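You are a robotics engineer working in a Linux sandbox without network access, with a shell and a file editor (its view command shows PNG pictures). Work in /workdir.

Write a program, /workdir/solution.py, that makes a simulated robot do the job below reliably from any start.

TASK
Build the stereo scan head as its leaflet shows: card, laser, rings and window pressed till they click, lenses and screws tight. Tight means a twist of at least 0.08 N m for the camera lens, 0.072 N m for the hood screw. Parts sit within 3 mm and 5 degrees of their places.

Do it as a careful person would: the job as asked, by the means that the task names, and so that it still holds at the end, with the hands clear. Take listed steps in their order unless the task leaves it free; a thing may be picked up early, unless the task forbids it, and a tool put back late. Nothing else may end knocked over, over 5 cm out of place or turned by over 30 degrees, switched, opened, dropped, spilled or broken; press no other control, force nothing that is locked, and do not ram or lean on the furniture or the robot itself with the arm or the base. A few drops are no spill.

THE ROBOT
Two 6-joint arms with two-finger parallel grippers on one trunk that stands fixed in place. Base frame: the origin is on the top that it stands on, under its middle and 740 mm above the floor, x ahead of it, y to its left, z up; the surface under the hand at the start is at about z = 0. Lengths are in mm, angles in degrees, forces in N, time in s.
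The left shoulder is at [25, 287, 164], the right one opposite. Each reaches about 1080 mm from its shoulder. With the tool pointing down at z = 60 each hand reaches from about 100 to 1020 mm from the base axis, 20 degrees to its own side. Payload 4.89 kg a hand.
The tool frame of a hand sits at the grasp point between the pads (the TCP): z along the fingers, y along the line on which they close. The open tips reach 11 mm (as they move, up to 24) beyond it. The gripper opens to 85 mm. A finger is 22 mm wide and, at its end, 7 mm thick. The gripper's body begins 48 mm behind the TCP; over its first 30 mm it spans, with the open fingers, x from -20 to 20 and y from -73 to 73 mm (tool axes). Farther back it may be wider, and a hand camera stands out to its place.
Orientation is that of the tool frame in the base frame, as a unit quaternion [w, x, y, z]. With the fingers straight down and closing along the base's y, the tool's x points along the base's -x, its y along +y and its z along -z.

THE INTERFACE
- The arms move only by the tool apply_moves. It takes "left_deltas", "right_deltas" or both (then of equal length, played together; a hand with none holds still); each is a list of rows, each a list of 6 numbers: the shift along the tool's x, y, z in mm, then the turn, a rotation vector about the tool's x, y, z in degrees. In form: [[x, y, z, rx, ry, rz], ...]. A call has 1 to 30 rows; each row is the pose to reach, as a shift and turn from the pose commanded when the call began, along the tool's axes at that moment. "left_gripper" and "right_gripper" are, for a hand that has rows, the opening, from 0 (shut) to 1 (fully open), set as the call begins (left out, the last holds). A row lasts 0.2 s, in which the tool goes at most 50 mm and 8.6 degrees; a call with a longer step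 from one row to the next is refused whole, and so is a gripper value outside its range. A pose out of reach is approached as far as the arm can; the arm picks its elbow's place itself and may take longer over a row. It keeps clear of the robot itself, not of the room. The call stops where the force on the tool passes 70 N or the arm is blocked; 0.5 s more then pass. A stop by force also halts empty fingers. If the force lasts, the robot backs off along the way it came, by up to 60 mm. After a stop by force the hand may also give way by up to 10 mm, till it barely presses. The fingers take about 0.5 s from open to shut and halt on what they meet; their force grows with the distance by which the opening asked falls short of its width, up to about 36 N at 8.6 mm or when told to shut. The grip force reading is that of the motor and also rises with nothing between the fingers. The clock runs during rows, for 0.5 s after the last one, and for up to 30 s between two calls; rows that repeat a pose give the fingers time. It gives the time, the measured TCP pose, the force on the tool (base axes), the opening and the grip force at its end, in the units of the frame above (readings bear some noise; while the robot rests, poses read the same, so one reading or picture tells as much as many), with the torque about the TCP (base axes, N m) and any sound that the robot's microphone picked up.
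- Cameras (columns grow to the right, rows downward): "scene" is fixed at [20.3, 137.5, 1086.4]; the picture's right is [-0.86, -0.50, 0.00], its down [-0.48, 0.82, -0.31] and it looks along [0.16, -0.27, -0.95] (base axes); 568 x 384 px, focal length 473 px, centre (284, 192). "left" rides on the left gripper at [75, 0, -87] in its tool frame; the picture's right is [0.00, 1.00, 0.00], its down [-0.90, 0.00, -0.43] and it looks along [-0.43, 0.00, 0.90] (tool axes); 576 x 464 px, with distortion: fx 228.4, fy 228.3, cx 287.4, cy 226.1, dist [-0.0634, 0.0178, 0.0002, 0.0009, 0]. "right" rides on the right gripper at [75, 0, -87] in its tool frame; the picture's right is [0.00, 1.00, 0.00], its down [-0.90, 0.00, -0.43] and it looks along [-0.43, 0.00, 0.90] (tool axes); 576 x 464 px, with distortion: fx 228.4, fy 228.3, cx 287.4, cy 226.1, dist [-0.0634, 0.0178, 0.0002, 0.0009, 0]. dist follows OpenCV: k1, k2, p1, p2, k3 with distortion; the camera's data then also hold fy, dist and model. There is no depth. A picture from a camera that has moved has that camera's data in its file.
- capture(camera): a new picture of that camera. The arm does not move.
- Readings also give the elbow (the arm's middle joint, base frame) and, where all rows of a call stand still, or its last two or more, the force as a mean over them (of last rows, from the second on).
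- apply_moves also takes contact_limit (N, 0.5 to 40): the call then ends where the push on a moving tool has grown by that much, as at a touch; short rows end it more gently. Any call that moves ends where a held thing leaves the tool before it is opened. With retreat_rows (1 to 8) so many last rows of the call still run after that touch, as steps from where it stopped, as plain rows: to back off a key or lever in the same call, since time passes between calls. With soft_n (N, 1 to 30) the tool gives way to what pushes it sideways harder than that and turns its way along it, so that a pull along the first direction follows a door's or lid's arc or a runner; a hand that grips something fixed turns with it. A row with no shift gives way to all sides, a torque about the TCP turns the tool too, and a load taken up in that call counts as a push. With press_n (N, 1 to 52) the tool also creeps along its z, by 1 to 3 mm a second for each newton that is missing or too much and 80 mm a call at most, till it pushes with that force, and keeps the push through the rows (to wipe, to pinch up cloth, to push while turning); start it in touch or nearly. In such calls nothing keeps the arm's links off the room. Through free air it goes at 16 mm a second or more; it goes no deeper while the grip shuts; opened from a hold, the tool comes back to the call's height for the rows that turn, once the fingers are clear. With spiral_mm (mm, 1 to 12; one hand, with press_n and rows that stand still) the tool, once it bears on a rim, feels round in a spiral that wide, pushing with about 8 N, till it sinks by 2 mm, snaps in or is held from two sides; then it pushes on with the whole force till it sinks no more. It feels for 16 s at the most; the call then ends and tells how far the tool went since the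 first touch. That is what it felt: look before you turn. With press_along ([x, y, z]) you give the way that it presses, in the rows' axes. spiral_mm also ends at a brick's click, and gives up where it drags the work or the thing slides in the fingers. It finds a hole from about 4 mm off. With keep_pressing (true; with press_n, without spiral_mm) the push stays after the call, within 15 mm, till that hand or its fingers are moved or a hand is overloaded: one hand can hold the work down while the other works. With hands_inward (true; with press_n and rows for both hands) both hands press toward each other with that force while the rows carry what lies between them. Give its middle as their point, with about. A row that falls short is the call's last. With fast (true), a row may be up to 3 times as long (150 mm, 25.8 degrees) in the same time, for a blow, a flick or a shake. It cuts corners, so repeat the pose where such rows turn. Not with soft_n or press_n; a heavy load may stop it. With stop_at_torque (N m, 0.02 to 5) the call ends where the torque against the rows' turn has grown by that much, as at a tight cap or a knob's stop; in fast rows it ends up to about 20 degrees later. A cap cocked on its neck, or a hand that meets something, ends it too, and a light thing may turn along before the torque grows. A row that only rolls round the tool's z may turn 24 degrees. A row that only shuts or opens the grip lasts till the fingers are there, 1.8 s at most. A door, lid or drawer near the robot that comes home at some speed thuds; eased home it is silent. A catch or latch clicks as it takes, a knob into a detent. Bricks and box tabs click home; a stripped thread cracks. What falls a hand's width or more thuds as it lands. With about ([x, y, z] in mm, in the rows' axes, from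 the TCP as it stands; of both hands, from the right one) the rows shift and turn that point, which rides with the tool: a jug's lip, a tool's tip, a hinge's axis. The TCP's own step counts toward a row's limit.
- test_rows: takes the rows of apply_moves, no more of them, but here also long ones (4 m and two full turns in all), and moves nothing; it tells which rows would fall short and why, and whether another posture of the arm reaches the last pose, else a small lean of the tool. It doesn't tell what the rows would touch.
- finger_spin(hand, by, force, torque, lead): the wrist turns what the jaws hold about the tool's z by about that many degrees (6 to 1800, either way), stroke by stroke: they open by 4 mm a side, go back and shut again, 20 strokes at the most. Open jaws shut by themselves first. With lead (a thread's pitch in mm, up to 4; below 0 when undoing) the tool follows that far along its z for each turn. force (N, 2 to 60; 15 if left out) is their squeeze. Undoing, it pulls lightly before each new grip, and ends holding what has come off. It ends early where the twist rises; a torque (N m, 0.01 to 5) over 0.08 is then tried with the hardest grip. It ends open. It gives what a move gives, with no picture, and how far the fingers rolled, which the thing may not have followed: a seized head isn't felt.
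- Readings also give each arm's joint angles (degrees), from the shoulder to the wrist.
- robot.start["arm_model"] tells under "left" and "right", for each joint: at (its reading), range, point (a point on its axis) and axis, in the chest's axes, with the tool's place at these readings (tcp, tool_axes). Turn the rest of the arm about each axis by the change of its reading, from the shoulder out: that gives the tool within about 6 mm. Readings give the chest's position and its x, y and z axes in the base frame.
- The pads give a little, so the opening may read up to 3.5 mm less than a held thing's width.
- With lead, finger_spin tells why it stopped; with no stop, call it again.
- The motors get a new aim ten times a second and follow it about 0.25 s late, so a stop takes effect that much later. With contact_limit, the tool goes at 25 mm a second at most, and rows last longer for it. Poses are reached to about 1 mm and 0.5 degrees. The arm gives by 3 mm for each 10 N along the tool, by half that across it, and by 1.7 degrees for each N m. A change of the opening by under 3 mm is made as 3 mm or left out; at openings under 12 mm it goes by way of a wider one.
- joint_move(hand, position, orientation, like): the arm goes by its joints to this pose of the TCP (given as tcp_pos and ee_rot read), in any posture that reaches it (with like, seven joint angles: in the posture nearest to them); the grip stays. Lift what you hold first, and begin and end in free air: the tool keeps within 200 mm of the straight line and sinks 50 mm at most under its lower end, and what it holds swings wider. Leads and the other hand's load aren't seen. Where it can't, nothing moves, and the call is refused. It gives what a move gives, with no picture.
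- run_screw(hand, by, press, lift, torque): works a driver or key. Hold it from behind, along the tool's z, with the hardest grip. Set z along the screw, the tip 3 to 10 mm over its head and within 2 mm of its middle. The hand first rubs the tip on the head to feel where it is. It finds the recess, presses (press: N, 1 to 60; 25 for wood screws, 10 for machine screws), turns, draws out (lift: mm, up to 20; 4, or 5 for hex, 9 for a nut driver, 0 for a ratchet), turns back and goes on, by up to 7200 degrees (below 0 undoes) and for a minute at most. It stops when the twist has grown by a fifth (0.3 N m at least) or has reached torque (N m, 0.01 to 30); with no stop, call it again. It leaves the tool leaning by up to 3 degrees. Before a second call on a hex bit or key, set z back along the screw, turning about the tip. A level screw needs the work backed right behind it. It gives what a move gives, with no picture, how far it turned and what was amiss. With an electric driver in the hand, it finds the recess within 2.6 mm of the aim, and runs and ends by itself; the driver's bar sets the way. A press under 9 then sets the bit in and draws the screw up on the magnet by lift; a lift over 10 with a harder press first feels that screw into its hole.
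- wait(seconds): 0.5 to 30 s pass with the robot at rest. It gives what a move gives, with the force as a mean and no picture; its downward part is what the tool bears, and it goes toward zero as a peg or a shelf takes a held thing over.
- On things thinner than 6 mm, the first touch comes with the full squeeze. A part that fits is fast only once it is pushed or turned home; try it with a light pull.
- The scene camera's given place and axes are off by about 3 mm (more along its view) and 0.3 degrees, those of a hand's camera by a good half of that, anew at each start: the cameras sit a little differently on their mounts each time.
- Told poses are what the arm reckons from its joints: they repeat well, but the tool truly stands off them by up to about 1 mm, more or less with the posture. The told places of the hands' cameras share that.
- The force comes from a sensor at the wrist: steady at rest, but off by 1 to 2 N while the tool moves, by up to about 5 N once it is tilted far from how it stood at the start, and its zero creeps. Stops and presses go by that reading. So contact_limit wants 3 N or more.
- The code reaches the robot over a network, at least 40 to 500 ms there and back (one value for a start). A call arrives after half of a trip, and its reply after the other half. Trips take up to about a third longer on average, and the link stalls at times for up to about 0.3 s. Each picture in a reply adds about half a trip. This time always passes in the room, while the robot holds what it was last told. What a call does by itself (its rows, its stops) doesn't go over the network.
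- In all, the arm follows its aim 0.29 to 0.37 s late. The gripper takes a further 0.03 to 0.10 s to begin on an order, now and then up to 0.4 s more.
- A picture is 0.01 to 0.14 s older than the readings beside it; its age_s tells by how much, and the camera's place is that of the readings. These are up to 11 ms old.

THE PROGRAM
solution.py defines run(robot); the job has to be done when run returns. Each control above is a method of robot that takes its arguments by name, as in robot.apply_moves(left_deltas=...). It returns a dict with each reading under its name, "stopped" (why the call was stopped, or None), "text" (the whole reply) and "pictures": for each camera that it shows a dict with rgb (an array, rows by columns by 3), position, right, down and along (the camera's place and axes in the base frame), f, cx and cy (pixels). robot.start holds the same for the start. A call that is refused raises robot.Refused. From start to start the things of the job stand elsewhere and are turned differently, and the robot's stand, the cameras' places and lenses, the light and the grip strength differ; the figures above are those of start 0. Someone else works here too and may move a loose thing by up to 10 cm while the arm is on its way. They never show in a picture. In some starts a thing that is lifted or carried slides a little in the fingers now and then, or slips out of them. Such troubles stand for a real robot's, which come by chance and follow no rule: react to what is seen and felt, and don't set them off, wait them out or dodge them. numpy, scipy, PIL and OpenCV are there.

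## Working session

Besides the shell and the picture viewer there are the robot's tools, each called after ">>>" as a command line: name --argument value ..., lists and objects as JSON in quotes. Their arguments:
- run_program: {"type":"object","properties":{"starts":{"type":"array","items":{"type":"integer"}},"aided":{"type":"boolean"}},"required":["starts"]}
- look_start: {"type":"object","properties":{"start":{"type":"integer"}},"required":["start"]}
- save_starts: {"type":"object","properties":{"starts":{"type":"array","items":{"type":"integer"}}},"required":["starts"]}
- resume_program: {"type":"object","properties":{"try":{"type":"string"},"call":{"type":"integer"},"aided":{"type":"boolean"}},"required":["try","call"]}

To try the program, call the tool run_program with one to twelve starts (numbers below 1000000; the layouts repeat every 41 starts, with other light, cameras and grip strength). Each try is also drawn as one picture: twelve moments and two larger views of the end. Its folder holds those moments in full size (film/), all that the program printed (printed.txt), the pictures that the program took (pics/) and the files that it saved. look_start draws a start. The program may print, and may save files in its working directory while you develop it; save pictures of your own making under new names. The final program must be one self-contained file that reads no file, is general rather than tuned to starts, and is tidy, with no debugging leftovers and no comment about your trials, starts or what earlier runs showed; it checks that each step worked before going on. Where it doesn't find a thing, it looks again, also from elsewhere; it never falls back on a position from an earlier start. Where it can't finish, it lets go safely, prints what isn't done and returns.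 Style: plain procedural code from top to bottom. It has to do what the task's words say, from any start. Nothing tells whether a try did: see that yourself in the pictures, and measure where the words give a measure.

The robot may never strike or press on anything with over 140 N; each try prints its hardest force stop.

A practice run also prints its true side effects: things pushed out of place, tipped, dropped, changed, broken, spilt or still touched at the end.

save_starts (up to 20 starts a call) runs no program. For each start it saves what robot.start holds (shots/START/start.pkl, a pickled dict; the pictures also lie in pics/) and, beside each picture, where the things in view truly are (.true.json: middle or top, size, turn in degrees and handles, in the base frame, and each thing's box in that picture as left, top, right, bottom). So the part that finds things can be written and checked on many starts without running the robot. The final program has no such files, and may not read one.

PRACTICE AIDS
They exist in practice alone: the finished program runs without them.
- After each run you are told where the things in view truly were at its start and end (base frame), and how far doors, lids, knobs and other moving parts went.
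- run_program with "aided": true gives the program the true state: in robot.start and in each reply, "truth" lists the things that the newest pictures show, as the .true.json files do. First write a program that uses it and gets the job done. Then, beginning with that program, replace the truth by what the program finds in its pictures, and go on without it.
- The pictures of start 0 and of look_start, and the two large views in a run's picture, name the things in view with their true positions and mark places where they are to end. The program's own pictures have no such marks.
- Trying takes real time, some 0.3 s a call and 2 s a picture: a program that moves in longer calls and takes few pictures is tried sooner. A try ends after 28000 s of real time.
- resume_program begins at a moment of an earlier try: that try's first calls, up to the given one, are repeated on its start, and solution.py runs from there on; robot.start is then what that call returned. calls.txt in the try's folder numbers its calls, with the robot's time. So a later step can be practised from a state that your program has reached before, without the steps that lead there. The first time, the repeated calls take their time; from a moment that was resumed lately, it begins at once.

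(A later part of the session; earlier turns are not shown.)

```bash
cd /workdir; cat src/c_vision.py src/d_motion.py
```

```text
# ---------------------------------------------------------------- pictures and model fitting

# How the layers of a picture (red, green, blue, coolness) change from the background to each colour.
DARKER, COOLER = (-0.33, -0.34, -0.33, 0), (0, 0, 0, 3.0)
TINTS = {"dark": DARKER, "shade": DARKER, "hole": DARKER, "metal": np.negative(DARKER), "open": np.negative(DARKER),
         "steel": COOLER, "light": COOLER, "slate": COOLER, "grey": (-1.3, -0.34, 0.65, 0), "red": (1.0, -1.0, 0.0, 0), "copper": (0.8, 0, -0.8, 0),
         "blue": (-1.0, 0.0, 1.0, 0), "green": (-0.6, 1.0, -0.4, 0), "yellow": (0.5, 0.5, -1.0, 0)}
FULL = {"uint8": np.float32(255), "int16": np.float32(4096)}    # pictures are kept as whole numbers; these stand for 1
LOWEST_ROW = 340                                                # below it a hand camera sees little but its gripper
mount = {hand: np.eye(4) for hand in HANDS}                     # where each camera truly is, from its told pose


def develop(picture, hand, tool, opening):
    """A hand camera's picture, scaled so that the bright bench is neutral and about 1.

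    Its layers are red, green, blue and coolness: blueness whatever the brightness, which shows no shadows.
    """
    axes = np.array([picture["right"], picture["down"], picture["along"]], float).T
    shot = {"hand": hand, "tool": tool, "opening": opening, "layers": picture["rgb"].astype(np.uint8),
            "told": frame(picture["position"], Rotation.from_matrix(axes).as_matrix()),
            "focal": np.array([picture["f"], picture.get("fy", picture["f"])]),
            "centre": np.array([picture["cx"], picture["cy"]]), "dist": np.array(picture.get("dist", np.zeros(5)))}
    rgb = shot["layers"] / np.float32(255)
    ground = np.mgrid[0:560:10, -460:300:10, 0:1].reshape(3, -1).T
    pixels = project(shot, ground[in_view(shot, ground)])
    tones = sample(shot["layers"], pixels[None])[0] if len(pixels) > 150 else rgb[:250:4, ::4].reshape(-1, 3)
    white = np.median(tones[tones.sum(1) >= np.percentile(tones.sum(1), 60)], axis=0)
    rgb = cv2.GaussianBlur(rgb / np.maximum(white, 0.13), (0, 0), 0.6)
    coolness = (rgb[..., 2] - rgb[..., :2].mean(2)) / (rgb.mean(2) + 0.1)
    shot["layers"] = np.int16(np.dstack([rgb, coolness]) * FULL["int16"])
    return shot


def camera(shot):
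    return shot["told"] @ mount[shot["hand"]]


def project(shot, points, eye=None):
    """Pixels of base-frame points; those behind the camera or far off its view land outside."""
    local = carry(inverse(camera(shot) if eye is None else eye), points)
    x, y = np.moveaxis(local[..., :2] / np.maximum(local[..., 2:], 1e-3), -1, 0)
    k1, k2, p1, p2, k3 = shot["dist"]
    square = np.minimum(x * x + y * y, 4.0)
    radial = 1 + square * (k1 + square * (k2 + square * k3))
    bent = np.stack([x * radial + 2 * p1 * x * y + p2 * (square + 2 * x * x),
                     y * radial + p1 * (square + 2 * y * y) + 2 * p2 * x * y], -1)
    return np.clip(bent * shot["focal"] + shot["centre"], -1e4, 1e4)


def sample(image, pixels):
    pixels = pixels.astype(np.float32)
    values = cv2.remap(image, pixels[..., 0], pixels[..., 1], cv2.INTER_LINEAR, borderMode=cv2.BORDER_REPLICATE)
    return values / FULL[image.dtype.name]


def in_view(shot, points, screens=(), border=4):
    """Which points are in the picture and not behind the gripper or one of the screens."""
    pixels = project(shot, points)
    height, width = shot["layers"].shape[:2]
    seen = (pixels > border).all(1) & (pixels < (width - border, height - border)).all(1)
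    eye = camera(shot)[:3, 3]
    for pose, solids in [(shot["tool"], gripper_solids(shot["opening"])), *screens]:
        back = inverse(pose)
        local_eye, local = carry(back, eye), carry(back, points)
        for solid in solids:
            enter, leave = ray_span(solid, local_eye, local, -1.2)
            seen &= ~((enter < leave) & (leave > 0) & (enter < 1.0))
    return seen


def visible_edges(model, pose, shot, screens=(), spacing=2.0):
    """The model's edge points that this picture should show: points, tangents, normals, colours."""
    eye = carry(inverse(pose), camera(shot)[:3, 3])
    found = []
    for kind, solids in ((outline, model["solids"]), (rim, model.get("marks", ()))):
        for solid in solids:
            if not solid["edged"]:
                continue
            points, tangents, normals = kind(solid, eye, spacing)
            keep = np.ones(len(points), bool)
            for other in model["solids"]:
                if other is not solid and len(points):
                    enter, leave = ray_span(other, eye, points, 0.15 if kind is rim else -0.1)
                    alike = kind is outline and other["colour"] == solid["colour"]
                    keep &= ~((enter < leave) & ((enter < 1) | alike))
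            colours = np.tile(TINTS[solid["colour"]], (len(points), 1))
            found.append(np.c_[points, tangents, normals, colours][keep])
    edges = np.vstack(found)
    return edges[in_view(shot, carry(pose, edges[:, :3]), screens)] if len(edges) else edges


def match_edges(shot, pose, edges, reach):
    """For each edge point, the nearby step in its colour: pixel, direction across, strength."""
    at = project(shot, carry(pose, edges[:, :3]))
    along = unit(project(shot, carry(pose, edges[:, :3] + 0.1 * edges[:, 3:6])) - at)
    across = np.c_[-along[:, 1], along[:, 0]]
    outward = project(shot, carry(pose, edges[:, :3] + 0.1 * edges[:, 6:9])) - at
    across *= np.where((across * outward).sum(1) < 0, -1, 1)[:, None]
    steps = np.arange(-reach - 1.5, reach + 1.51, 0.5)
    line = at[:, None] + steps[:, None] * across[:, None]
    colour = sum(sample(shot["layers"], line + side * along[:, None]) for side in (-1, 0, 1)) / 3
    level = (colour * edges[:, None, 9:]).sum(2)
    drop, steps = level[:, :-4] - level[:, 4:], steps[2:-2]
    peak = (drop[:, 1:-1] >= drop[:, :-2]) & (drop[:, 1:-1] >= drop[:, 2:])
    merit = np.where(peak, drop[:, 1:-1], 0) * np.exp(-0.5 * (steps[1:-1] / reach) ** 2)
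    best, rows = merit.argmax(1) + 1, np.arange(len(at))
    before, top, after = drop[rows, best - 1], drop[rows, best], drop[rows, best + 1]
    offset = steps[best] + 0.25 * np.clip((after - before) / np.maximum(2 * top - before - after, 1e-6), -1, 1)
    return at + offset[:, None] * across, across, np.where(merit.max(1) > 0, top, 0), offset


def fit(model, pose, shots, slack, pivot=None, reaches=(6, 4, 2.5, 2), screens=(), calibrate=False):
    """Move pose till the model's edges lie on those in the pictures.

    slack: how far it may be off, in the axes of pivot (three shifts, three turns). With
    calibrate the camera's place on its mount is refined too. Returns the pose, the share
    of edge points that were found in place, and how many were in view.
    """
    pivot = shift(*pose[:3, 3]) if pivot is None else pivot
    local, hand = inverse(pivot) @ pose, shots[0]["hand"]
    slack = np.r_[slack, 0.4, [2.0, 2.0, 2.0, 0.25, 0.25, 0.25] if calibrate else np.zeros(6)]
    free = np.flatnonzero(slack)
    change = np.r_[np.zeros(7), untwist(mount[hand])]
    share = count = 0
    for reach in reaches:
        pose = pivot @ twist(change[:6]) @ local
        matches = []
        for shot in shots:
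            edges = visible_edges(model, pose, shot, screens)
            if len(edges):
                matches.append((shot, edges[:, :3], *match_edges(shot, pose, edges, reach)))
        count = sum(len(match[1]) for match in matches)
        if count < 8:
            return pose, 0.0, count
        strength = np.concatenate([match[4] for match in matches])
        trust = np.clip(strength / 0.12 - 0.15, 0, 1)

        def misfit(values):
            moved, parts = pivot @ twist(values[:6]) @ local, []
            for shot, points, pixels, across, _, _ in matches:
                eye = shot["told"] @ twist(values[7:]) if calibrate else None
                parts.append(((project(shot, carry(moved, points), eye) - pixels) * across).sum(1))
            return np.concatenate(parts) + values[6]

        error = misfit(change)
        slopes = np.array([misfit(change + 0.01 * np.eye(13)[i]) - error for i in free]).T / 0.01
        step = np.zeros(len(free))
        for scale in (reach / 2, reach / 3, reach / 5, reach / 5):
            weight = trust / (1 + ((error + slopes @ step) / scale) ** 2) ** 2
            normal = slopes.T @ (slopes * weight[:, None]) + np.diag(slack[free] ** -2.0)
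            step = -np.linalg.solve(normal, slopes.T @ (weight * error) + change[free] / slack[free] ** 2)
        change[free] += step
        share = float(np.mean(trust * (np.abs(error + slopes @ step) < 1.0)))
        if calibrate:
            mount[hand] = twist(change[7:])
    return pivot @ twist(change[:6]) @ local, share, count


def rays(shot, pixels):
    """Directions (camera axes, z = 1) of these pixels."""
    (fx, fy), (cx, cy) = shot["focal"], shot["centre"]
    matrix = np.array([[fx, 0, cx], [0, fy, cy], [0, 0, 1]])
    flat = cv2.undistortPoints(np.float32(pixels).reshape(-1, 1, 2), matrix, shot["dist"])[:, 0]
    return np.c_[flat, np.ones(len(flat))]


def unhidden(shot):
    """The picture's pixels that neither the hand nor its load covers (1, else 0)."""
    if "unhidden" not in shot:
        height, width = LOWEST_ROW, shot["layers"].shape[1]
        pixels = np.mgrid[1.5:height:4, 1.5:width:4][::-1].reshape(2, -1).T
        seen = in_view(shot, carry(camera(shot), 400 * rays(shot, pixels)), shot.get("load", ()), border=0)
        seen = cv2.resize(cv2.erode(np.float32(seen.reshape(height // 4, -1)), np.ones((3, 3))), (width, height))
        shot["unhidden"] = cv2.copyMakeBorder(np.uint8(255 * seen[2:-2, 2:-2]), 2, 2, 2, 2, cv2.BORDER_CONSTANT)
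    return shot["unhidden"]


# ---------------------------------------------------------------- what the program knows

now = {}                                    # the latest readings
heard = []                                  # the sounds so far
aim = {}                                    # the pose last commanded for each tool
held = {hand: None for hand in HANDS}       # the thing in each hand
things = []                                 # kind, pose and state: loose, held, started (on its thread) or fitted
bench = {"fixtures": [], "points": None, "clutter": None, "mirages": [], "misses": [], "upset": set()}
chance = np.random.default_rng(0)


def take_in(reply):
    now.update(reply)
    heard.extend(line for line in reply["text"].splitlines() if line.startswith("heard"))
    return reply


def standing(*but):
    """The things that are on the bench or in the head, but for these."""
    return [thing for thing in things if thing["state"] != "held" and not any(thing is other for other in but)]


def forget(thing):
    things[:] = [other for other in things if other is not thing]
    for hand in HANDS:
        if held[hand] is thing:
            held[hand] = None


def tool(hand):
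    w, x, y, z = now[hand + "_ee_rot"]
    return frame(now[hand + "_tcp_pos"], Rotation.from_quat([x, y, z, w]).as_matrix())


def joints(hand):
    return np.delete(np.array(now[hand + "_joint angles"], float), 2)


def opening(hand):
    return float(now[hand + "_width"])


def pose_of(thing):
    for hand in HANDS:
        if held[hand] is thing:
            return tool(hand) @ thing["grasp"]
    return thing["pose"]


# ---------------------------------------------------------------- the arms
# The left arm is the mirror image of the right one, so the formulas are those of the right.

MIRROR = {"left": np.diag([1.0, -1.0, 1.0, 1.0]), "right": np.eye(4)}
SHOULDER = np.array([60.0, -420.0, 164.0])
UPPER_ARM, FOREARM, SIDESTEP, WRIST, HAND = 425.0, 392.0, 134.0, 100.0, 242.0
JOINT_LOW = np.array([-166, -90, 8, -60, 14, -170])
JOINT_HIGH = np.array([166, 108, 160, 268, 166, 170])
PARKS = np.array([[-30, -15, 85, 70, 90, 0], [-160, -10, 20, 10, 90, 0], [-90, -10, 20, 10, 90, 0]], float)
TALLEST_PART = 48.0
TRUNK = [drum(100, 0, 56), block(180, 56, 56, 112, x=-18), block(44, 44, 112, 1500)]
WALLS = [block(200, 4000, 0, 2000, x=790), block(4000, 200, 0, 2000, y=850)]    # the bench stands in a corner
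PLINTHS = [drum(192, 0, 200, x=60, y=side * 420) for side in (1, -1)]


def solve_arm(hand, pose):
    """Joint angles that put the tool at pose (elbow up), or None."""
    pose = MIRROR[hand] @ pose @ MIRROR[hand]
    across, along = pose[:3, 0], pose[:3, 2]
    wrist = pose[:3, 3] - HAND * along - SHOULDER
    radius = np.hypot(wrist[0], wrist[1])
    if radius < SIDESTEP + 20:
        return None
    pan = np.arctan2(wrist[1], wrist[0]) - np.arcsin(SIDESTEP / radius)
    out, side = np.array([np.cos(pan), np.sin(pan), 0]), np.array([-np.sin(pan), np.cos(pan), 0])
    pitch = np.arctan2(-along @ out, -along[2])
    link = np.cos(pitch) * out - np.sin(pitch) * UP
    ahead, high = (wrist - WRIST * link) @ out, (wrist - WRIST * link)[2]
    bend = (ahead ** 2 + high ** 2 - UPPER_ARM ** 2 - FOREARM ** 2) / (2 * UPPER_ARM * FOREARM)
    if abs(bend) > 1:
        return None
    elbow = np.arccos(bend)
    lift = np.arctan2(ahead, high) - np.arctan2(FOREARM * np.sin(elbow), UPPER_ARM + FOREARM * bend)
    roll = np.arctan2(across @ np.cross(link, along), -across @ link)
    angles = np.degrees([pan, lift, elbow, lift + elbow - pitch, np.arccos(np.clip(along @ side, -1, 1)), roll])
    return angles if (angles > JOINT_LOW).all() and (angles < JOINT_HIGH).all() else None


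def place_arm(hand, postures):
    """For each row of joint angles: the tool's pose, and the arm's links as balls."""
    pan, lift, elbow, nod, swing, roll = np.radians(np.atleast_2d(postures)).T[..., None]
    out = np.hstack([np.cos(pan), np.sin(pan), 0 * pan])
    side = np.cross(UP, out)
    upper = UPPER_ARM * (np.sin(lift) * out + np.cos(lift) * UP)
    lower = FOREARM * (np.sin(lift + elbow) * out + np.cos(lift + elbow) * UP)
    pitch = lift + elbow - nod
    link = np.cos(pitch) * out - np.sin(pitch) * UP
    along = np.cos(swing) * side - np.sin(swing) * (np.sin(pitch) * out + np.cos(pitch) * UP)
    across = np.sin(roll) * np.cross(link, along) - np.cos(roll) * link
    first = SHOULDER + upper + lower
    last = first + SIDESTEP * side + WRIST * link
    poses = np.tile(np.eye(4), (len(out), 1, 1))
    poses[:, :3] = np.stack([across, np.cross(along, across), along, last + HAND * along], -1)
    balls = [(SHOULDER + 0 * out - down * UP, 72) for down in (0, 60, 120)]
    balls += [(SHOULDER + step * side, 64) for step in (70, 115, 152)]
    balls += [(SHOULDER + 138 * side + share * upper, 54) for share in np.linspace(0.14, 0.86, 7)]
    balls += [(SHOULDER + step * side + upper, 66) for step in (10, 75, 145)]
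    balls += [(SHOULDER + 7 * side + upper + share * lower, 48) for share in np.linspace(0.15, 0.88, 7)]
    balls += [(first + step * side, 46) for step in (-12, 35, 85)]
    balls += [(last + step * link, 46) for step in (-115, -70, -35)]
    balls += [(last + step * along, 44) for step in (-20, 20, 60)]
    centres = np.stack([centre for centre, _ in balls], 1) @ MIRROR[hand][:3, :3]
    return MIRROR[hand] @ poses @ MIRROR[hand], centres, np.array([radius for _, radius in balls], float)


def arm_balls(hand, postures, width, load=None):
    """Centres and radii of the links, the hand and its load, and the number of link balls."""
    poses, centres, radii = place_arm(hand, postures)
    local = gripper_balls(width)
    if load is not None:
        extra = balls_of(MODELS[load["kind"]])
        local = np.vstack([local, np.c_[carry(load["grasp"], extra[:, :3]), extra[:, 3]]])
    riding = np.einsum("nij,kj->nki", poses[:, :3, :3], local[:, :3]) + poses[:, None, :3, 3]
    return np.concatenate([centres, riding], 1), np.r_[radii, local[:, 3]], len(radii)


def gaps(centres, radii, others, other_radii):
    """Least distance between two sets of balls, for each posture."""
    square = ((centres ** 2).sum(-1)[..., None] + (others ** 2).sum(-1)[..., None, :]
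              - 2 * centres @ np.swapaxes(others, -1, -2))
    return (np.sqrt(np.maximum(square, 0)) - radii[:, None] - other_radii).min((-1, -2))


def clearance(hand, postures, width=None, load="held", skip=(), partner="present", floor=0.0):
    """Free space (mm) round the arm in each posture, less the margin that its links need."""
    load = held[hand] if isinstance(load, str) else load
    centres, radii, links = arm_balls(hand, postures, opening(hand) if width is None else width, load)
    padded = radii + np.where(np.arange(len(radii)) < links, 6, np.clip(radii - 8, 0, 4))
    free = [(centres[:, 3:, 2] - padded[3:] - np.where(radii[3:] < 8, floor or -25, floor)).min(1),
            gaps(centres[:, links - 3:], radii[links - 3:], centres[:, :16], radii[:16]) - 12,
            gaps(centres[:, links:], radii[links:], centres[:, 16:links - 6], radii[16:links - 6]) - 8]
    if partner is not None:
        other = OTHER[hand]
        posture = joints(other) if isinstance(partner, str) else partner
        theirs, their_radii, _ = arm_balls(other, posture, opening(other), held[other])
        free.append(gaps(centres, padded, theirs[0], their_radii) - 12)
    obstacles = [(thing["pose"], MODELS[thing["kind"]]["solids"], 0) for thing in standing(*skip)]
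    free += [(distance_to(plinth, centres[:, links - 6:]) - radii[links - 6:]).min(1) for plinth in PLINTHS]
    obstacles += [(np.eye(4), TRUNK + WALLS, 4), *[(pose, solids, 4) for pose, solids in bench["fixtures"]]]
    for pose, solids, margin in obstacles:
        local = carry(inverse(pose), centres[:, 3:])
        free += [(distance_to(solid, local) - padded[3:]).min(1) - margin for solid in solids]
    if bench["clutter"] is not None:
        free.append((clutter_distance(centres[:, 3:]) - padded[3:]).min(1))
    return np.min(free, axis=0)


def room(hand, poses, width, load=None, skip=()):
    """The least clearance of the hand in these poses, the other arm aside; -inf out of reach."""
    postures = [solve_arm(hand, pose) for pose in poses]
    if any(posture is None for posture in postures):
        return -np.inf
    return clearance(hand, np.array(postures), width, load, skip, None).min()


def between(start, end, step=3.0):
    return np.linspace(start, end, int(np.abs(end - start).max() / step) + 2)


def plan(hand, goal):
    """Postures from the present one to goal that keep clear of everything, or None."""
    start = joints(hand)
    ends = clearance(hand, np.array([start, goal]), floor=TALLEST_PART)

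    def passable(a, b):
        path = between(a, b, 1.5)
        far = [np.abs(path - end).max(1) for end in (start, goal)]
        need = np.minimum(14, np.minimum(*[min(free, 14) - 1.5 + 0.7 * f for free, f in zip(ends, far)]))
        return all((clearance(hand, path[i::4], floor=TALLEST_PART) >= need[i::4]).all()
                   for i in (2, 0, 1, 3) if len(path) > i)

    if passable(start, goal):
        return [start, goal]
    trees = [[[start]], [[goal]]]
    poses = place_arm(hand, np.array([start, goal]))[0]
    raised = [solve_arm(hand, shift(z=rise) @ pose) for rise in (50, 110, 200) for pose in poses]
    raised += [np.r_[end[0], PARKS[1, 1:5], end[5]] for end in (start, goal)]
    for attempt in range(260):
        if attempt < len(raised):
            via = raised[attempt]
        else:
            via = start + chance.uniform() * (goal - start)
            via += chance.normal(size=6) * (25, 18, 25, 20, 12, 50) * chance.uniform(0.3, 1.5)
            via = np.clip(via - (0, 8, 8, 16, 0, 0), JOINT_LOW, JOINT_HIGH)
        if via is None or clearance(hand, via, floor=TALLEST_PART)[0] < 14:
            continue
        reached = []
        for tree in trees:
            nearest = sorted(tree, key=lambda branch: np.abs(branch[-1] - via).sum())[:3]
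            branch = next((branch for branch in nearest if passable(branch[-1], via)), None)
            if branch is not None:
                tree.append(branch + [via])
                reached.append(tree[-1])
        if len(reached) == 2:
            route = reached[0] + reached[1][-2::-1]
            for i in range(len(route) - 2, 0, -1):
                if passable(route[i - 1], route[i + 1]):
                    del route[i]
            return route
    return None


# ---------------------------------------------------------------- moving

PLAY = np.array([0.45, 0.45, 0.45, 0.25, 0.25, 0.25])   # how far a tool may rest from its aim


def play(robot, hand, poses, **options):
    """Run the tool through these poses, one row each. Returns the last reply."""
    while poses:
        rows = [untwist(inverse(aim[hand]) @ pose) for pose in poses[:30]]
        wide = [i for i, row in enumerate(rows) if np.linalg.norm(row[3:]) > 150]
        rows = rows[:wide[0]] if wide else rows
        reply = take_in(robot.apply_moves(**{hand + "_deltas": np.round(rows, 3).tolist()}, **options))
        aim[hand], poses = poses[len(rows) - 1], poses[len(rows):]
        error = untwist(inverse(aim[hand]) @ tool(hand))
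        aim[hand] = tool(hand) if reply["stopped"] else aim[hand] @ twist(error - np.clip(error, -PLAY, PLAY))
        check_load(robot, hand, reply["stopped"] or "")
        if reply["stopped"] or np.linalg.norm(error[:3]) > 15:
            break
    return reply


def check_load(robot, hand, stop):
    """Notice when the thing has slipped out of the fingers, or nearly."""
    thing = held[hand]
    if thing is not None and "left the tool" in stop:
        take_in(robot.wait(seconds=1.5))
    if thing is not None and opening(hand) < max(0.6 * thing["width"] - 1, 1.0):
        thing.update(pose=pose_of(thing), state="loose", astray=True)
        held[hand] = None
        bench["upset"].add(thing["kind"])
        raise Trouble(f"the {thing['kind']} slipped out of the {hand} hand")
    if thing is not None and "left the tool" in stop:
        thing["misfit"] = True
        raise Trouble(f"the {thing['kind']} slid in the {hand} hand")


def straight(start, end, speed):
    """Poses along the straight line from start to end, at speed (mm/s) or a little less."""
    change = untwist(inverse(start) @ end)
    count = int(max(np.linalg.norm(change[:3]) / (0.2 * speed), np.linalg.norm(change[3:]) / 8)) + 1
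    return [start @ twist(change * (i + 1) / count) for i in range(count)]


def glide(robot, hand, goal, speed=120, **options):
    return play(robot, hand, straight(aim[hand], goal, speed), **options)


def arrived(hand, goal):
    error = untwist(inverse(goal) @ tool(hand))
    return np.linalg.norm(error[:3]) < 8 and np.linalg.norm(error[3:]) < 2


def follow(robot, hand, route, last):
    """Go through the postures of a route, easing in and out, and end at the pose last."""
    dense = np.vstack([between(a, b, 0.5) for a, b in zip(route, route[1:])])
    poses = place_arm(hand, dense)[0]
    turned = Rotation.from_matrix(np.swapaxes(poses[:-1, :3, :3], 1, 2) @ poses[1:, :3, :3]).magnitude()
    stride = 40 if held[hand] is None else 26
    effort = np.maximum.reduce([np.linalg.norm(np.diff(poses[:, :3, 3], axis=0), axis=1) / stride,
                                np.degrees(turned) / 7.2, np.abs(np.diff(dense, axis=0)).max(1) / 10])
    done = np.r_[0, np.cumsum(effort)]
    pace = np.ones(int(np.ceil(done[-1])) + 2)
    pace[[0, -1]] = 0.4
    marks = np.cumsum(pace)[:-1] / pace.sum() * done[-1]
    stops = np.array([np.interp(marks, done, column) for column in dense.T]).T
    play(robot, hand, [*place_arm(hand, stops)[0], last])


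def travel(robot, hand, goal, alone=True):
    """Take the tool to the pose goal by a free way; the other arm steps aside if it must."""
    posture = solve_arm(hand, goal)
    if posture is None:
        raise Trouble(f"the {hand} hand cannot reach a pose")
    for _ in range(3):
        if alone:
            give_way(robot, OTHER[hand], [posture])
        route = plan(hand, posture)
        if route is None and alone:
            park(robot, OTHER[hand], PARKS[1])
            route = plan(hand, posture)
        if route is None:
            break
        follow(robot, hand, route, goal)
        if arrived(hand, goal):
            return
        aim[hand] = tool(hand)
        glide(robot, hand, shift(z=30) @ aim[hand])
    raise Trouble(f"the {hand} hand finds no free way")


def park(robot, hand, posture=PARKS[0]):
    if np.abs(joints(hand) - posture).max() < 3:
        return
    route = plan(hand, posture)
    if route is None:
        raise Trouble(f"the {hand} hand finds no way aside")
    follow(robot, hand, route, place_arm(hand, posture)[0][0])


def room_left(hand, posture, postures):
    """How far this arm, in posture, stays from the other one in its postures."""
    mine, radii, _ = arm_balls(hand, posture, 85)
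    theirs, their_radii, _ = arm_balls(OTHER[hand], np.array(postures), 85)
    return gaps(theirs, their_radii, mine[0], radii).min()


def give_way(robot, hand, postures):
    """Park this arm if it stands where the other one, in these postures, has to be."""
    way = np.vstack([between(joints(OTHER[hand]), postures[0], 8), postures])
    if room_left(hand, joints(hand), way) < 50:
        room = [min(room_left(hand, posture, way), 50) for posture in PARKS]
        park(robot, hand, PARKS[int(np.argmax(room))])


def set_grip(robot, hand, width):
    """Open or shut the fingers to width (mm) and wait till they are there."""
    return play(robot, hand, [aim[hand]], **{hand + "_gripper": float(np.clip(width / 85, 0, 1))})


def snap(robot, hand):
    """A new picture from this hand's camera, with what it holds and where the arms are."""
    shot = develop(robot.capture(camera=hand)["pictures"][hand], hand, tool(hand), opening(hand))
    shot["load"] = [(pose_of(held[hand]), MODELS[held[hand]["kind"]]["solids"])] if held[hand] else []
    shot["arms"] = [arm_balls(side, joints(side), opening(side))[:2] for side in HANDS]
    return shot
```

```bash
cd /workdir; cat src/e_finding.py src/f_clutter.py
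```

```text
# ---------------------------------------------------------------- finding things by shape and colour

COLOURS = ("red", "copper", "yellow", "blue", "green", "dark", "hole", "grey", "slate", "steel", "metal", "light", "open")


def ramp(value, low, high):
    return np.clip((value - low) / (high - low), 0, 1)


def colours_of(shot):
    """How well each pixel fits each of COLOURS (0 to 1)."""
    if "colours" not in shot:
        red, green, blue, coolness = cv2.split(shot["layers"][:LOWEST_ROW] / FULL["int16"])
        light, top = (red + green + blue) / 3, np.maximum(np.maximum(red, green), blue) + 0.08
        warm, sallow, cool = (red - green) / top, (green - blue) / top, (blue - red) / top
        hues = [ramp(warm, 0.25, 0.4) * ramp(sallow, 0.18, 0.08), ramp(warm, 0.14, 0.24) * ramp(sallow, 0.06, 0.15),
                ramp(sallow, 0.2, 0.35) * ramp(warm, 0.32, 0.2) * ramp(cool, -0.15, -0.3), ramp(cool, 0.33, 0.48),
                ramp(warm, -0.12, -0.27) * ramp(sallow, 0.02, 0.13)]
        plain = 1 - np.maximum.reduce(hues)
        around = cv2.blur(cv2.morphologyEx(cv2.blur(coolness, (3, 3)), cv2.MORPH_OPEN, np.ones((21, 21))), (9, 9))
        steel = ramp(coolness - np.maximum(around, -0.04), 0.025, 0.09) * ramp(light, 0.15, 0.3)
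        tones = [ramp(light, 0.45, 0.3) * plain, ramp(light, 0.65, 0.4),
                 ramp(light, 0.1, 0.2) * ramp(light, 0.9, 0.78) * ramp(cool, -0.01, 0.06) * plain,
                 ramp(coolness, 0.05, 0.11) * ramp(light, 0.2, 0.3) * plain,
                 steel * plain, ramp(light, 0.25, 0.45) * plain, ramp(light, 0.55, 0.72) * plain,
                 ramp(light, 0.25, 0.45) * np.maximum(ramp(cool, 0.08, 0.03), ramp(light, 0.8, 0.9)) * (1 - hues[1])]
        shot["colours"] = [np.uint8(255 * fit + 0.5) for fit in hues + tones]
    return shot["colours"]


def swatches(model):
    """Points on and round a thing that tell it in a picture: place, normal, colour and group.

    The groups below zero form a halo just outside the body, where the bench should show.
    """
    if "swatches" not in model:
        solids = model["solids"]
        low = np.min([solid["middle"] - solid["half"] for solid in solids], 0) - 6
        high = np.max([solid["middle"] + solid["half"] for solid in solids], 0) + 6
        cloud = np.random.default_rng(0).uniform(low, high, (60000, 3))

        def depth(points):
            return np.min([distance_to(solid, points) for solid in solids], 0)

        cloud = cloud[(np.abs(depth(cloud) - 3) < 3) & (cloud[:, 2] > model.get("sunk", -9))]
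        normals = unit(np.stack([depth(cloud + 0.01 * axis) - depth(cloud) for axis in np.eye(3)], 1))
        skin = cloud - depth(cloud)[:, None] * normals
        group = np.argmin([distance_to(solid, cloud) for solid in solids], 0)
        names = np.array([str(solid["colour"]) for solid in solids], "U8")[group]
        names[(np.abs(normals[:, 2]) > 0.01) & (np.abs(normals[:, 2]) < 0.99)] = "None"
        for index, mark in enumerate(model.get("marks", ())):
            inside = distance_to(dict(mark, half=mark["half"] + (0, 0, 99)), skin)
            level = (normals[:, 2] > 0.9) & (np.abs(skin[:, 2] - mark["middle"][2] - mark["half"][2]) < 0.5)
            names[level & (inside < 1)] = "None"
            well = level & (inside < -0.4 * mark["half"][0])
            names[well], group[well] = mark["colour"], len(solids) + index
        rows = []
        for index in np.unique(group):
            mine = np.flatnonzero((group == index) & np.isin(names, COLOURS))[:60 if index < len(solids) else 12]
            rows.append(np.c_[skin[mine] - 0.8 * normals[mine], normals[mine],
                              [COLOURS.index(name) for name in names[mine]], [index] * len(mine)])
        if model["body"]:
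            sides = np.c_[normals, -normals].argmax(1)
            for side in range(6):
                mine = np.flatnonzero(sides == side)[:24]
                rows.append(np.c_[skin[mine] + 3.5 * normals[mine], normals[mine],
                                  [COLOURS.index(model["body"])] * len(mine), [-1 - side] * len(mine)])
        model["swatches"] = np.vstack(rows)
    return model["swatches"]


def likeness(model, poses, shots, strictness=2.0):
    """How well the pictures show the thing in each of these poses (0 to 1).

    The higher the strictness, the more a single patch of the wrong colour counts.
    """
    marks, poses = swatches(model), np.asarray(poses)
    colour, group = marks[:, 6].astype(int), marks[:, 7].astype(int)
    members, halo = (group[:, None] == np.unique(group)).astype(float), group < 0
    points = marks[:, :3] @ np.swapaxes(poses[:, :3, :3], 1, 2) + poses[:, None, :3, 3]
    normals = marks[:, 3:6] @ np.swapaxes(poses[:, :3, :3], 1, 2)
    found, seen = 0.0, 0.0
    for shot in shots:
        facing = (unit(camera(shot)[:3, 3] - points) * normals).sum(-1)
        pixels = project(shot, points)
        weight = np.where(halo, ramp(np.abs(facing), 0.45, 0.25), ramp(facing, 0.15, 0.6))
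        weight *= sample(unhidden(shot), pixels)
        fits = np.empty(weight.shape)
        for index in np.unique(colour):
            fits[:, colour == index] = sample(colours_of(shot)[index], pixels[:, colour == index])
        if halo.any():
            fits[:, halo] = (1 - fits[:, halo]) * (0.5 + 0.5 * sample(colours_of(shot)[-1], pixels[:, halo]))
        found += (weight * fits) @ members
        seen += weight @ members
    say = np.minimum(seen / (3 * len(shots)), 1)
    badness = (say * (0.1 + 0.9 * found / (seen + 1e-6)) ** -strictness).sum(1) / (say.sum(1) + 1e-6)
    return ramp(say.sum(1), 0.5, 2) / (badness + 1e-6) ** (1 / strictness)


def best_shots(shots, point, count=4, aslant=0.0):
    """The pictures of one hand that show this point nearest, from about that far (mm) off its plumb line."""
    merit = []
    for shot in shots:
        way = camera(shot)[:3, 3] - point
        seen = sample(unhidden(shot), project(shot, np.array([[point]])))[0, 0]
        merit.append(seen / np.hypot(1.5 * (np.hypot(*way[:2]) - aslant), way[2]))
    hand = shots[int(np.argmax(merit))]["hand"]
    ranked = [i for i in np.argsort(merit)[::-1] if merit[i] > 0.62 * max(merit) > 0]
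    return [shots[i] for i in ranked if shots[i]["hand"] == hand][:count]


def blobs(shots, colour, height, radius, zone):
    """Middles of the blobs of that colour and size in the zone (x0, x1, y0, y1), the clearest first."""
    step = 1.5 if radius < 8 else 2.0
    grid = np.mgrid[zone[0]:zone[1]:step, zone[2]:zone[3]:step, height:height + 0.5][..., 0].transpose(1, 2, 0)
    found, seen = 0.0, 1e-4
    for shot in shots:
        pixels = project(shot, grid)
        weight = sample(unhidden(shot), pixels) * unit(camera(shot)[:3, 3] - grid)[..., 2] ** 6
        found, seen = found + weight * sample(colours_of(shot)[COLOURS.index(colour)], pixels), seen + weight
    plan_view = np.float32(found / seen)
    inner, outer = (cv2.GaussianBlur(plan_view, (0, 0), share * radius / step) for share in (0.7, 1.5))
    peaks = (inner - outer == cv2.dilate(inner - outer, np.ones((int(2 * radius / step) + 1,) * 2))) & (inner - outer > 0.04)
    return grid[peaks][np.argsort((outer - inner)[peaks])]


def at_rest(places, rest):
    """Poses of a thing that lies in this way at these places (x, y, yaw)."""
    cosine, sine = np.cos(np.radians(places[:, 2])), np.sin(np.radians(places[:, 2]))
    ground = np.tile(np.eye(4), (len(places), 1, 1))
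    ground[:, 0, 0], ground[:, 0, 1], ground[:, 1, 0], ground[:, 1, 1] = cosine, -sine, sine, cosine
    ground[:, :2, 3] = places[:, :2]
    return ground @ rest


def climb(model, rest, place, shots, steps, turning):
    """The pose near place (x, y, yaw) in which the thing is most like its pictures."""
    swing = np.degrees(1 / max(np.abs(swatches(model)[:, :3] - middle_of(model)).max(), 10))
    moves = np.array(list(itertools.product((0, -1, 1), (0, -1, 1), (0, -swing, swing) if turning else (0,))))
    for step in steps:
        for _ in range(5):
            scores = likeness(model, at_rest(place + step * moves, rest), shots, 0.3)
            place = place + step * moves[scores.argmax()]
            if scores.argmax() == 0:
                break
    return at_rest(place[None], rest)[0], scores.max()


def judge(model, pose, shots, screens=(), reaches=(6, 4, 2.5, 2)):
    """Refine the pose of a thing at rest by its edges, and score how well it fits (0 to 1)."""
    centre = carry(pose, middle_of(model))
    turning = model.get("period") != 0 or abs(pose[2, 2]) < 0.9
    refined, share, count = fit(model, pose, shots, (3, 3, 0, 0, 0, 6 * turning), shift(*centre), reaches, screens)
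    alike = likeness(model, [refined], shots)[0]
    return {"pose": refined, "alike": alike, "share": share, "score": np.sqrt(alike * share)}


def sightings(kind, shots, zone, rests, others=()):
    """Where the pictures seem to show a thing of this kind, apart from the others; the best first."""
    model, found = MODELS[kind], []
    colour, height, radius, *span = model["key"]
    spots = [spot for spot in blobs(shots, colour, height, radius, zone) if not covered(spot[None], others)][:20]
    seeds = [(spot, None) for spot in spots]
    if span:
        seeds = [((a + b) / 2, heading(a - b)) for a, b in itertools.permutations(spots, 2)
                 if abs(np.linalg.norm(a - b) - span[0]) < 12]
    spread = np.linspace(-1, 1, 3 if span or radius < 30 else 7) * max(radius / 2.5, 3)
    for (spot, bearing), rest in itertools.product(seeds, rests):
        views = best_shots(shots, spot, *model.get("views", (3,)))
        period = model.get("period", 360) if abs(rest[2, 2]) > 0.9 else 360
        yaws = [bearing] if span else np.arange(0, max(period, 1), 18 if radius < 30 else 10)
        places = np.array(list(itertools.product(spot[0] + spread, spot[1] + spread, yaws)))
        scores = likeness(model, at_rest(places, rest), views, 0.3).reshape(-1, len(yaws)) if views else np.zeros((1, 1))
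        by_yaw = scores.max(0)
        peaks = np.flatnonzero((by_yaw >= np.maximum(np.roll(by_yaw, 1), np.roll(by_yaw, -1))) & (by_yaw > 0.3))
        for index in peaks[np.argsort(-by_yaw[peaks])][:4]:
            start = places[scores[:, index].argmax() * len(yaws) + index]
            pose, alike = climb(model, rest, start, views, (3.0, 1.0), period > 0)
            if alike > 0.5:
                sighting = judge(model, pose, views, screens_of(others))
                if 0.4 < sighting["score"] < 0.7:
                    again = judge(model, sighting["pose"], views, screens_of(others), (8, 5, 3, 2))
                    sighting = max(sighting, again, key=lambda result: result["score"])
                found.append(dict(sighting, kind=kind, state="loose"))
    return sorted(found, key=lambda sighting: -sighting["score"])


def screens_of(others):
    return [(pose_of(thing), MODELS[thing["kind"]]["solids"]) for thing in others]


def covered(points, others):
    """Whether one of the points lies within the outline of one of these things, seen from above."""
    column = np.vstack([points * (1, 1, 0) + height * UP for height in (4, 9, 15, 25)])
    return any(distance_to(solid, carry(inverse(pose), column)).min() < 2.5
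               for pose, solids in screens_of(others) for solid in solids)


def ribbing(pose, shot):
    """How strongly the top of the heat sink is striped along its x, and along its y."""
    grid = np.mgrid[-10:10:0.4, -10:10:0.4, 34:35][..., 0].transpose(1, 2, 0)
    face = sample(shot["layers"], project(shot, carry(pose, grid)))[..., :3].sum(2)
    return [np.abs(np.diff(face.mean(axis))).mean() for axis in (0, 1)]


# ---------------------------------------------------------------- everything else on the bench

CELL, CORNER, CELLS = 6.0, np.array([-150.0, -960.0, 0.0]), (180, 320, 70)


def depth_points(first, second):
    """Points on textured surfaces above the bench, from two pictures taken side by side."""
    baseline = camera(second)[:3, 3] - camera(first)[:3, 3]
    if baseline @ camera(first)[:3, 0] < 0:
        return depth_points(second, first)
    right = unit(baseline)
    down = unit(np.cross(camera(first)[:3, 2], right))
    rows, columns = np.mgrid[-235:125, -390:310]
    ways = np.stack([columns / 228, rows / 228, np.ones(rows.shape)], -1) @ [right, down, np.cross(right, down)]
    views, usable = [], []
    for shot in (first, second):
        pixels = project(shot, camera(shot)[:3, 3] + 100 * ways)
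        views.append(np.uint8(np.clip(200 * sample(shot["layers"], pixels)[..., :3], 0, 255)))
        usable.append(cv2.erode(sample(unhidden(shot), pixels), np.ones((7, 7))) > 0.5)
    matcher = cv2.StereoSGBM_create(0, 80, 5, 500, 2400, 1, 31, 12, 60, 1)
    disparity = matcher.compute(*views) / 16
    partner = np.take_along_axis(usable[1], np.clip(columns + 390 - disparity.astype(int), 0, 699), 1)
    texture = np.abs(cv2.Sobel(views[0], cv2.CV_32F, 1, 0)).max(2) > 40
    good = usable[0] & partner & texture & (disparity > 14)
    points = camera(first)[:3, 3] + ways[good] * (228 * np.linalg.norm(baseline) / disparity[good, None])
    points = points[points[:, 2] > 13]
    for centres, radii in first["arms"]:
        for centre, radius in zip(centres[0], radii):
            points = points[np.linalg.norm(points - centre, axis=1) > radius + 25]
    return points


def map_clutter():
    """Turn the points that belong to no known thing into a field of distances."""
    points = bench["points"]
    for pose, solids in screens_of(standing()) + [(np.eye(4), TRUNK)]:
        for solid in solids:
            points = points[distance_to(solid, carry(inverse(pose), points)) > 14]
    bench["points"] = points
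    cells = np.floor((points - CORNER) / CELL).astype(int)
    counts = np.zeros(CELLS, np.float32)
    np.add.at(counts, tuple(cells[((cells >= 0) & (cells < CELLS)).all(1)].T), 1)
    firm = (counts > 0) & (ndimage.uniform_filter(counts, 3) > 0.9)
    patches = ndimage.label(firm.any(2), np.ones((3, 3)))[0]
    area, tall = (np.bincount(patches.ravel(), firm[..., low:].any(2).ravel()) for low in (0, 8))
    firm &= ((area > 30) | (tall > 2))[patches][..., None]      # small low patches are mismatched shadows
    squares = np.stack([cv2.distanceTransform(np.uint8(~firm[..., level:].any(2)), cv2.DIST_L2, 0).clip(0, 40) ** 2
                        for level in range(CELLS[2])])
    for level in range(CELLS[2] - 1, 0, -1):
        squares[level] = (squares[:level + 1] + np.arange(level, -1, -1, np.float32)[:, None, None] ** 2).min(0)
    bench["clutter"] = np.moveaxis(CELL * (np.sqrt(squares) - 0.5), 0, 2)


def clutter_distance(points):
    cells = np.moveaxis((points - CORNER) / CELL - 0.5, -1, 0)
    return ndimage.map_coordinates(bench["clutter"], cells, order=1, mode="constant", cval=200)
```

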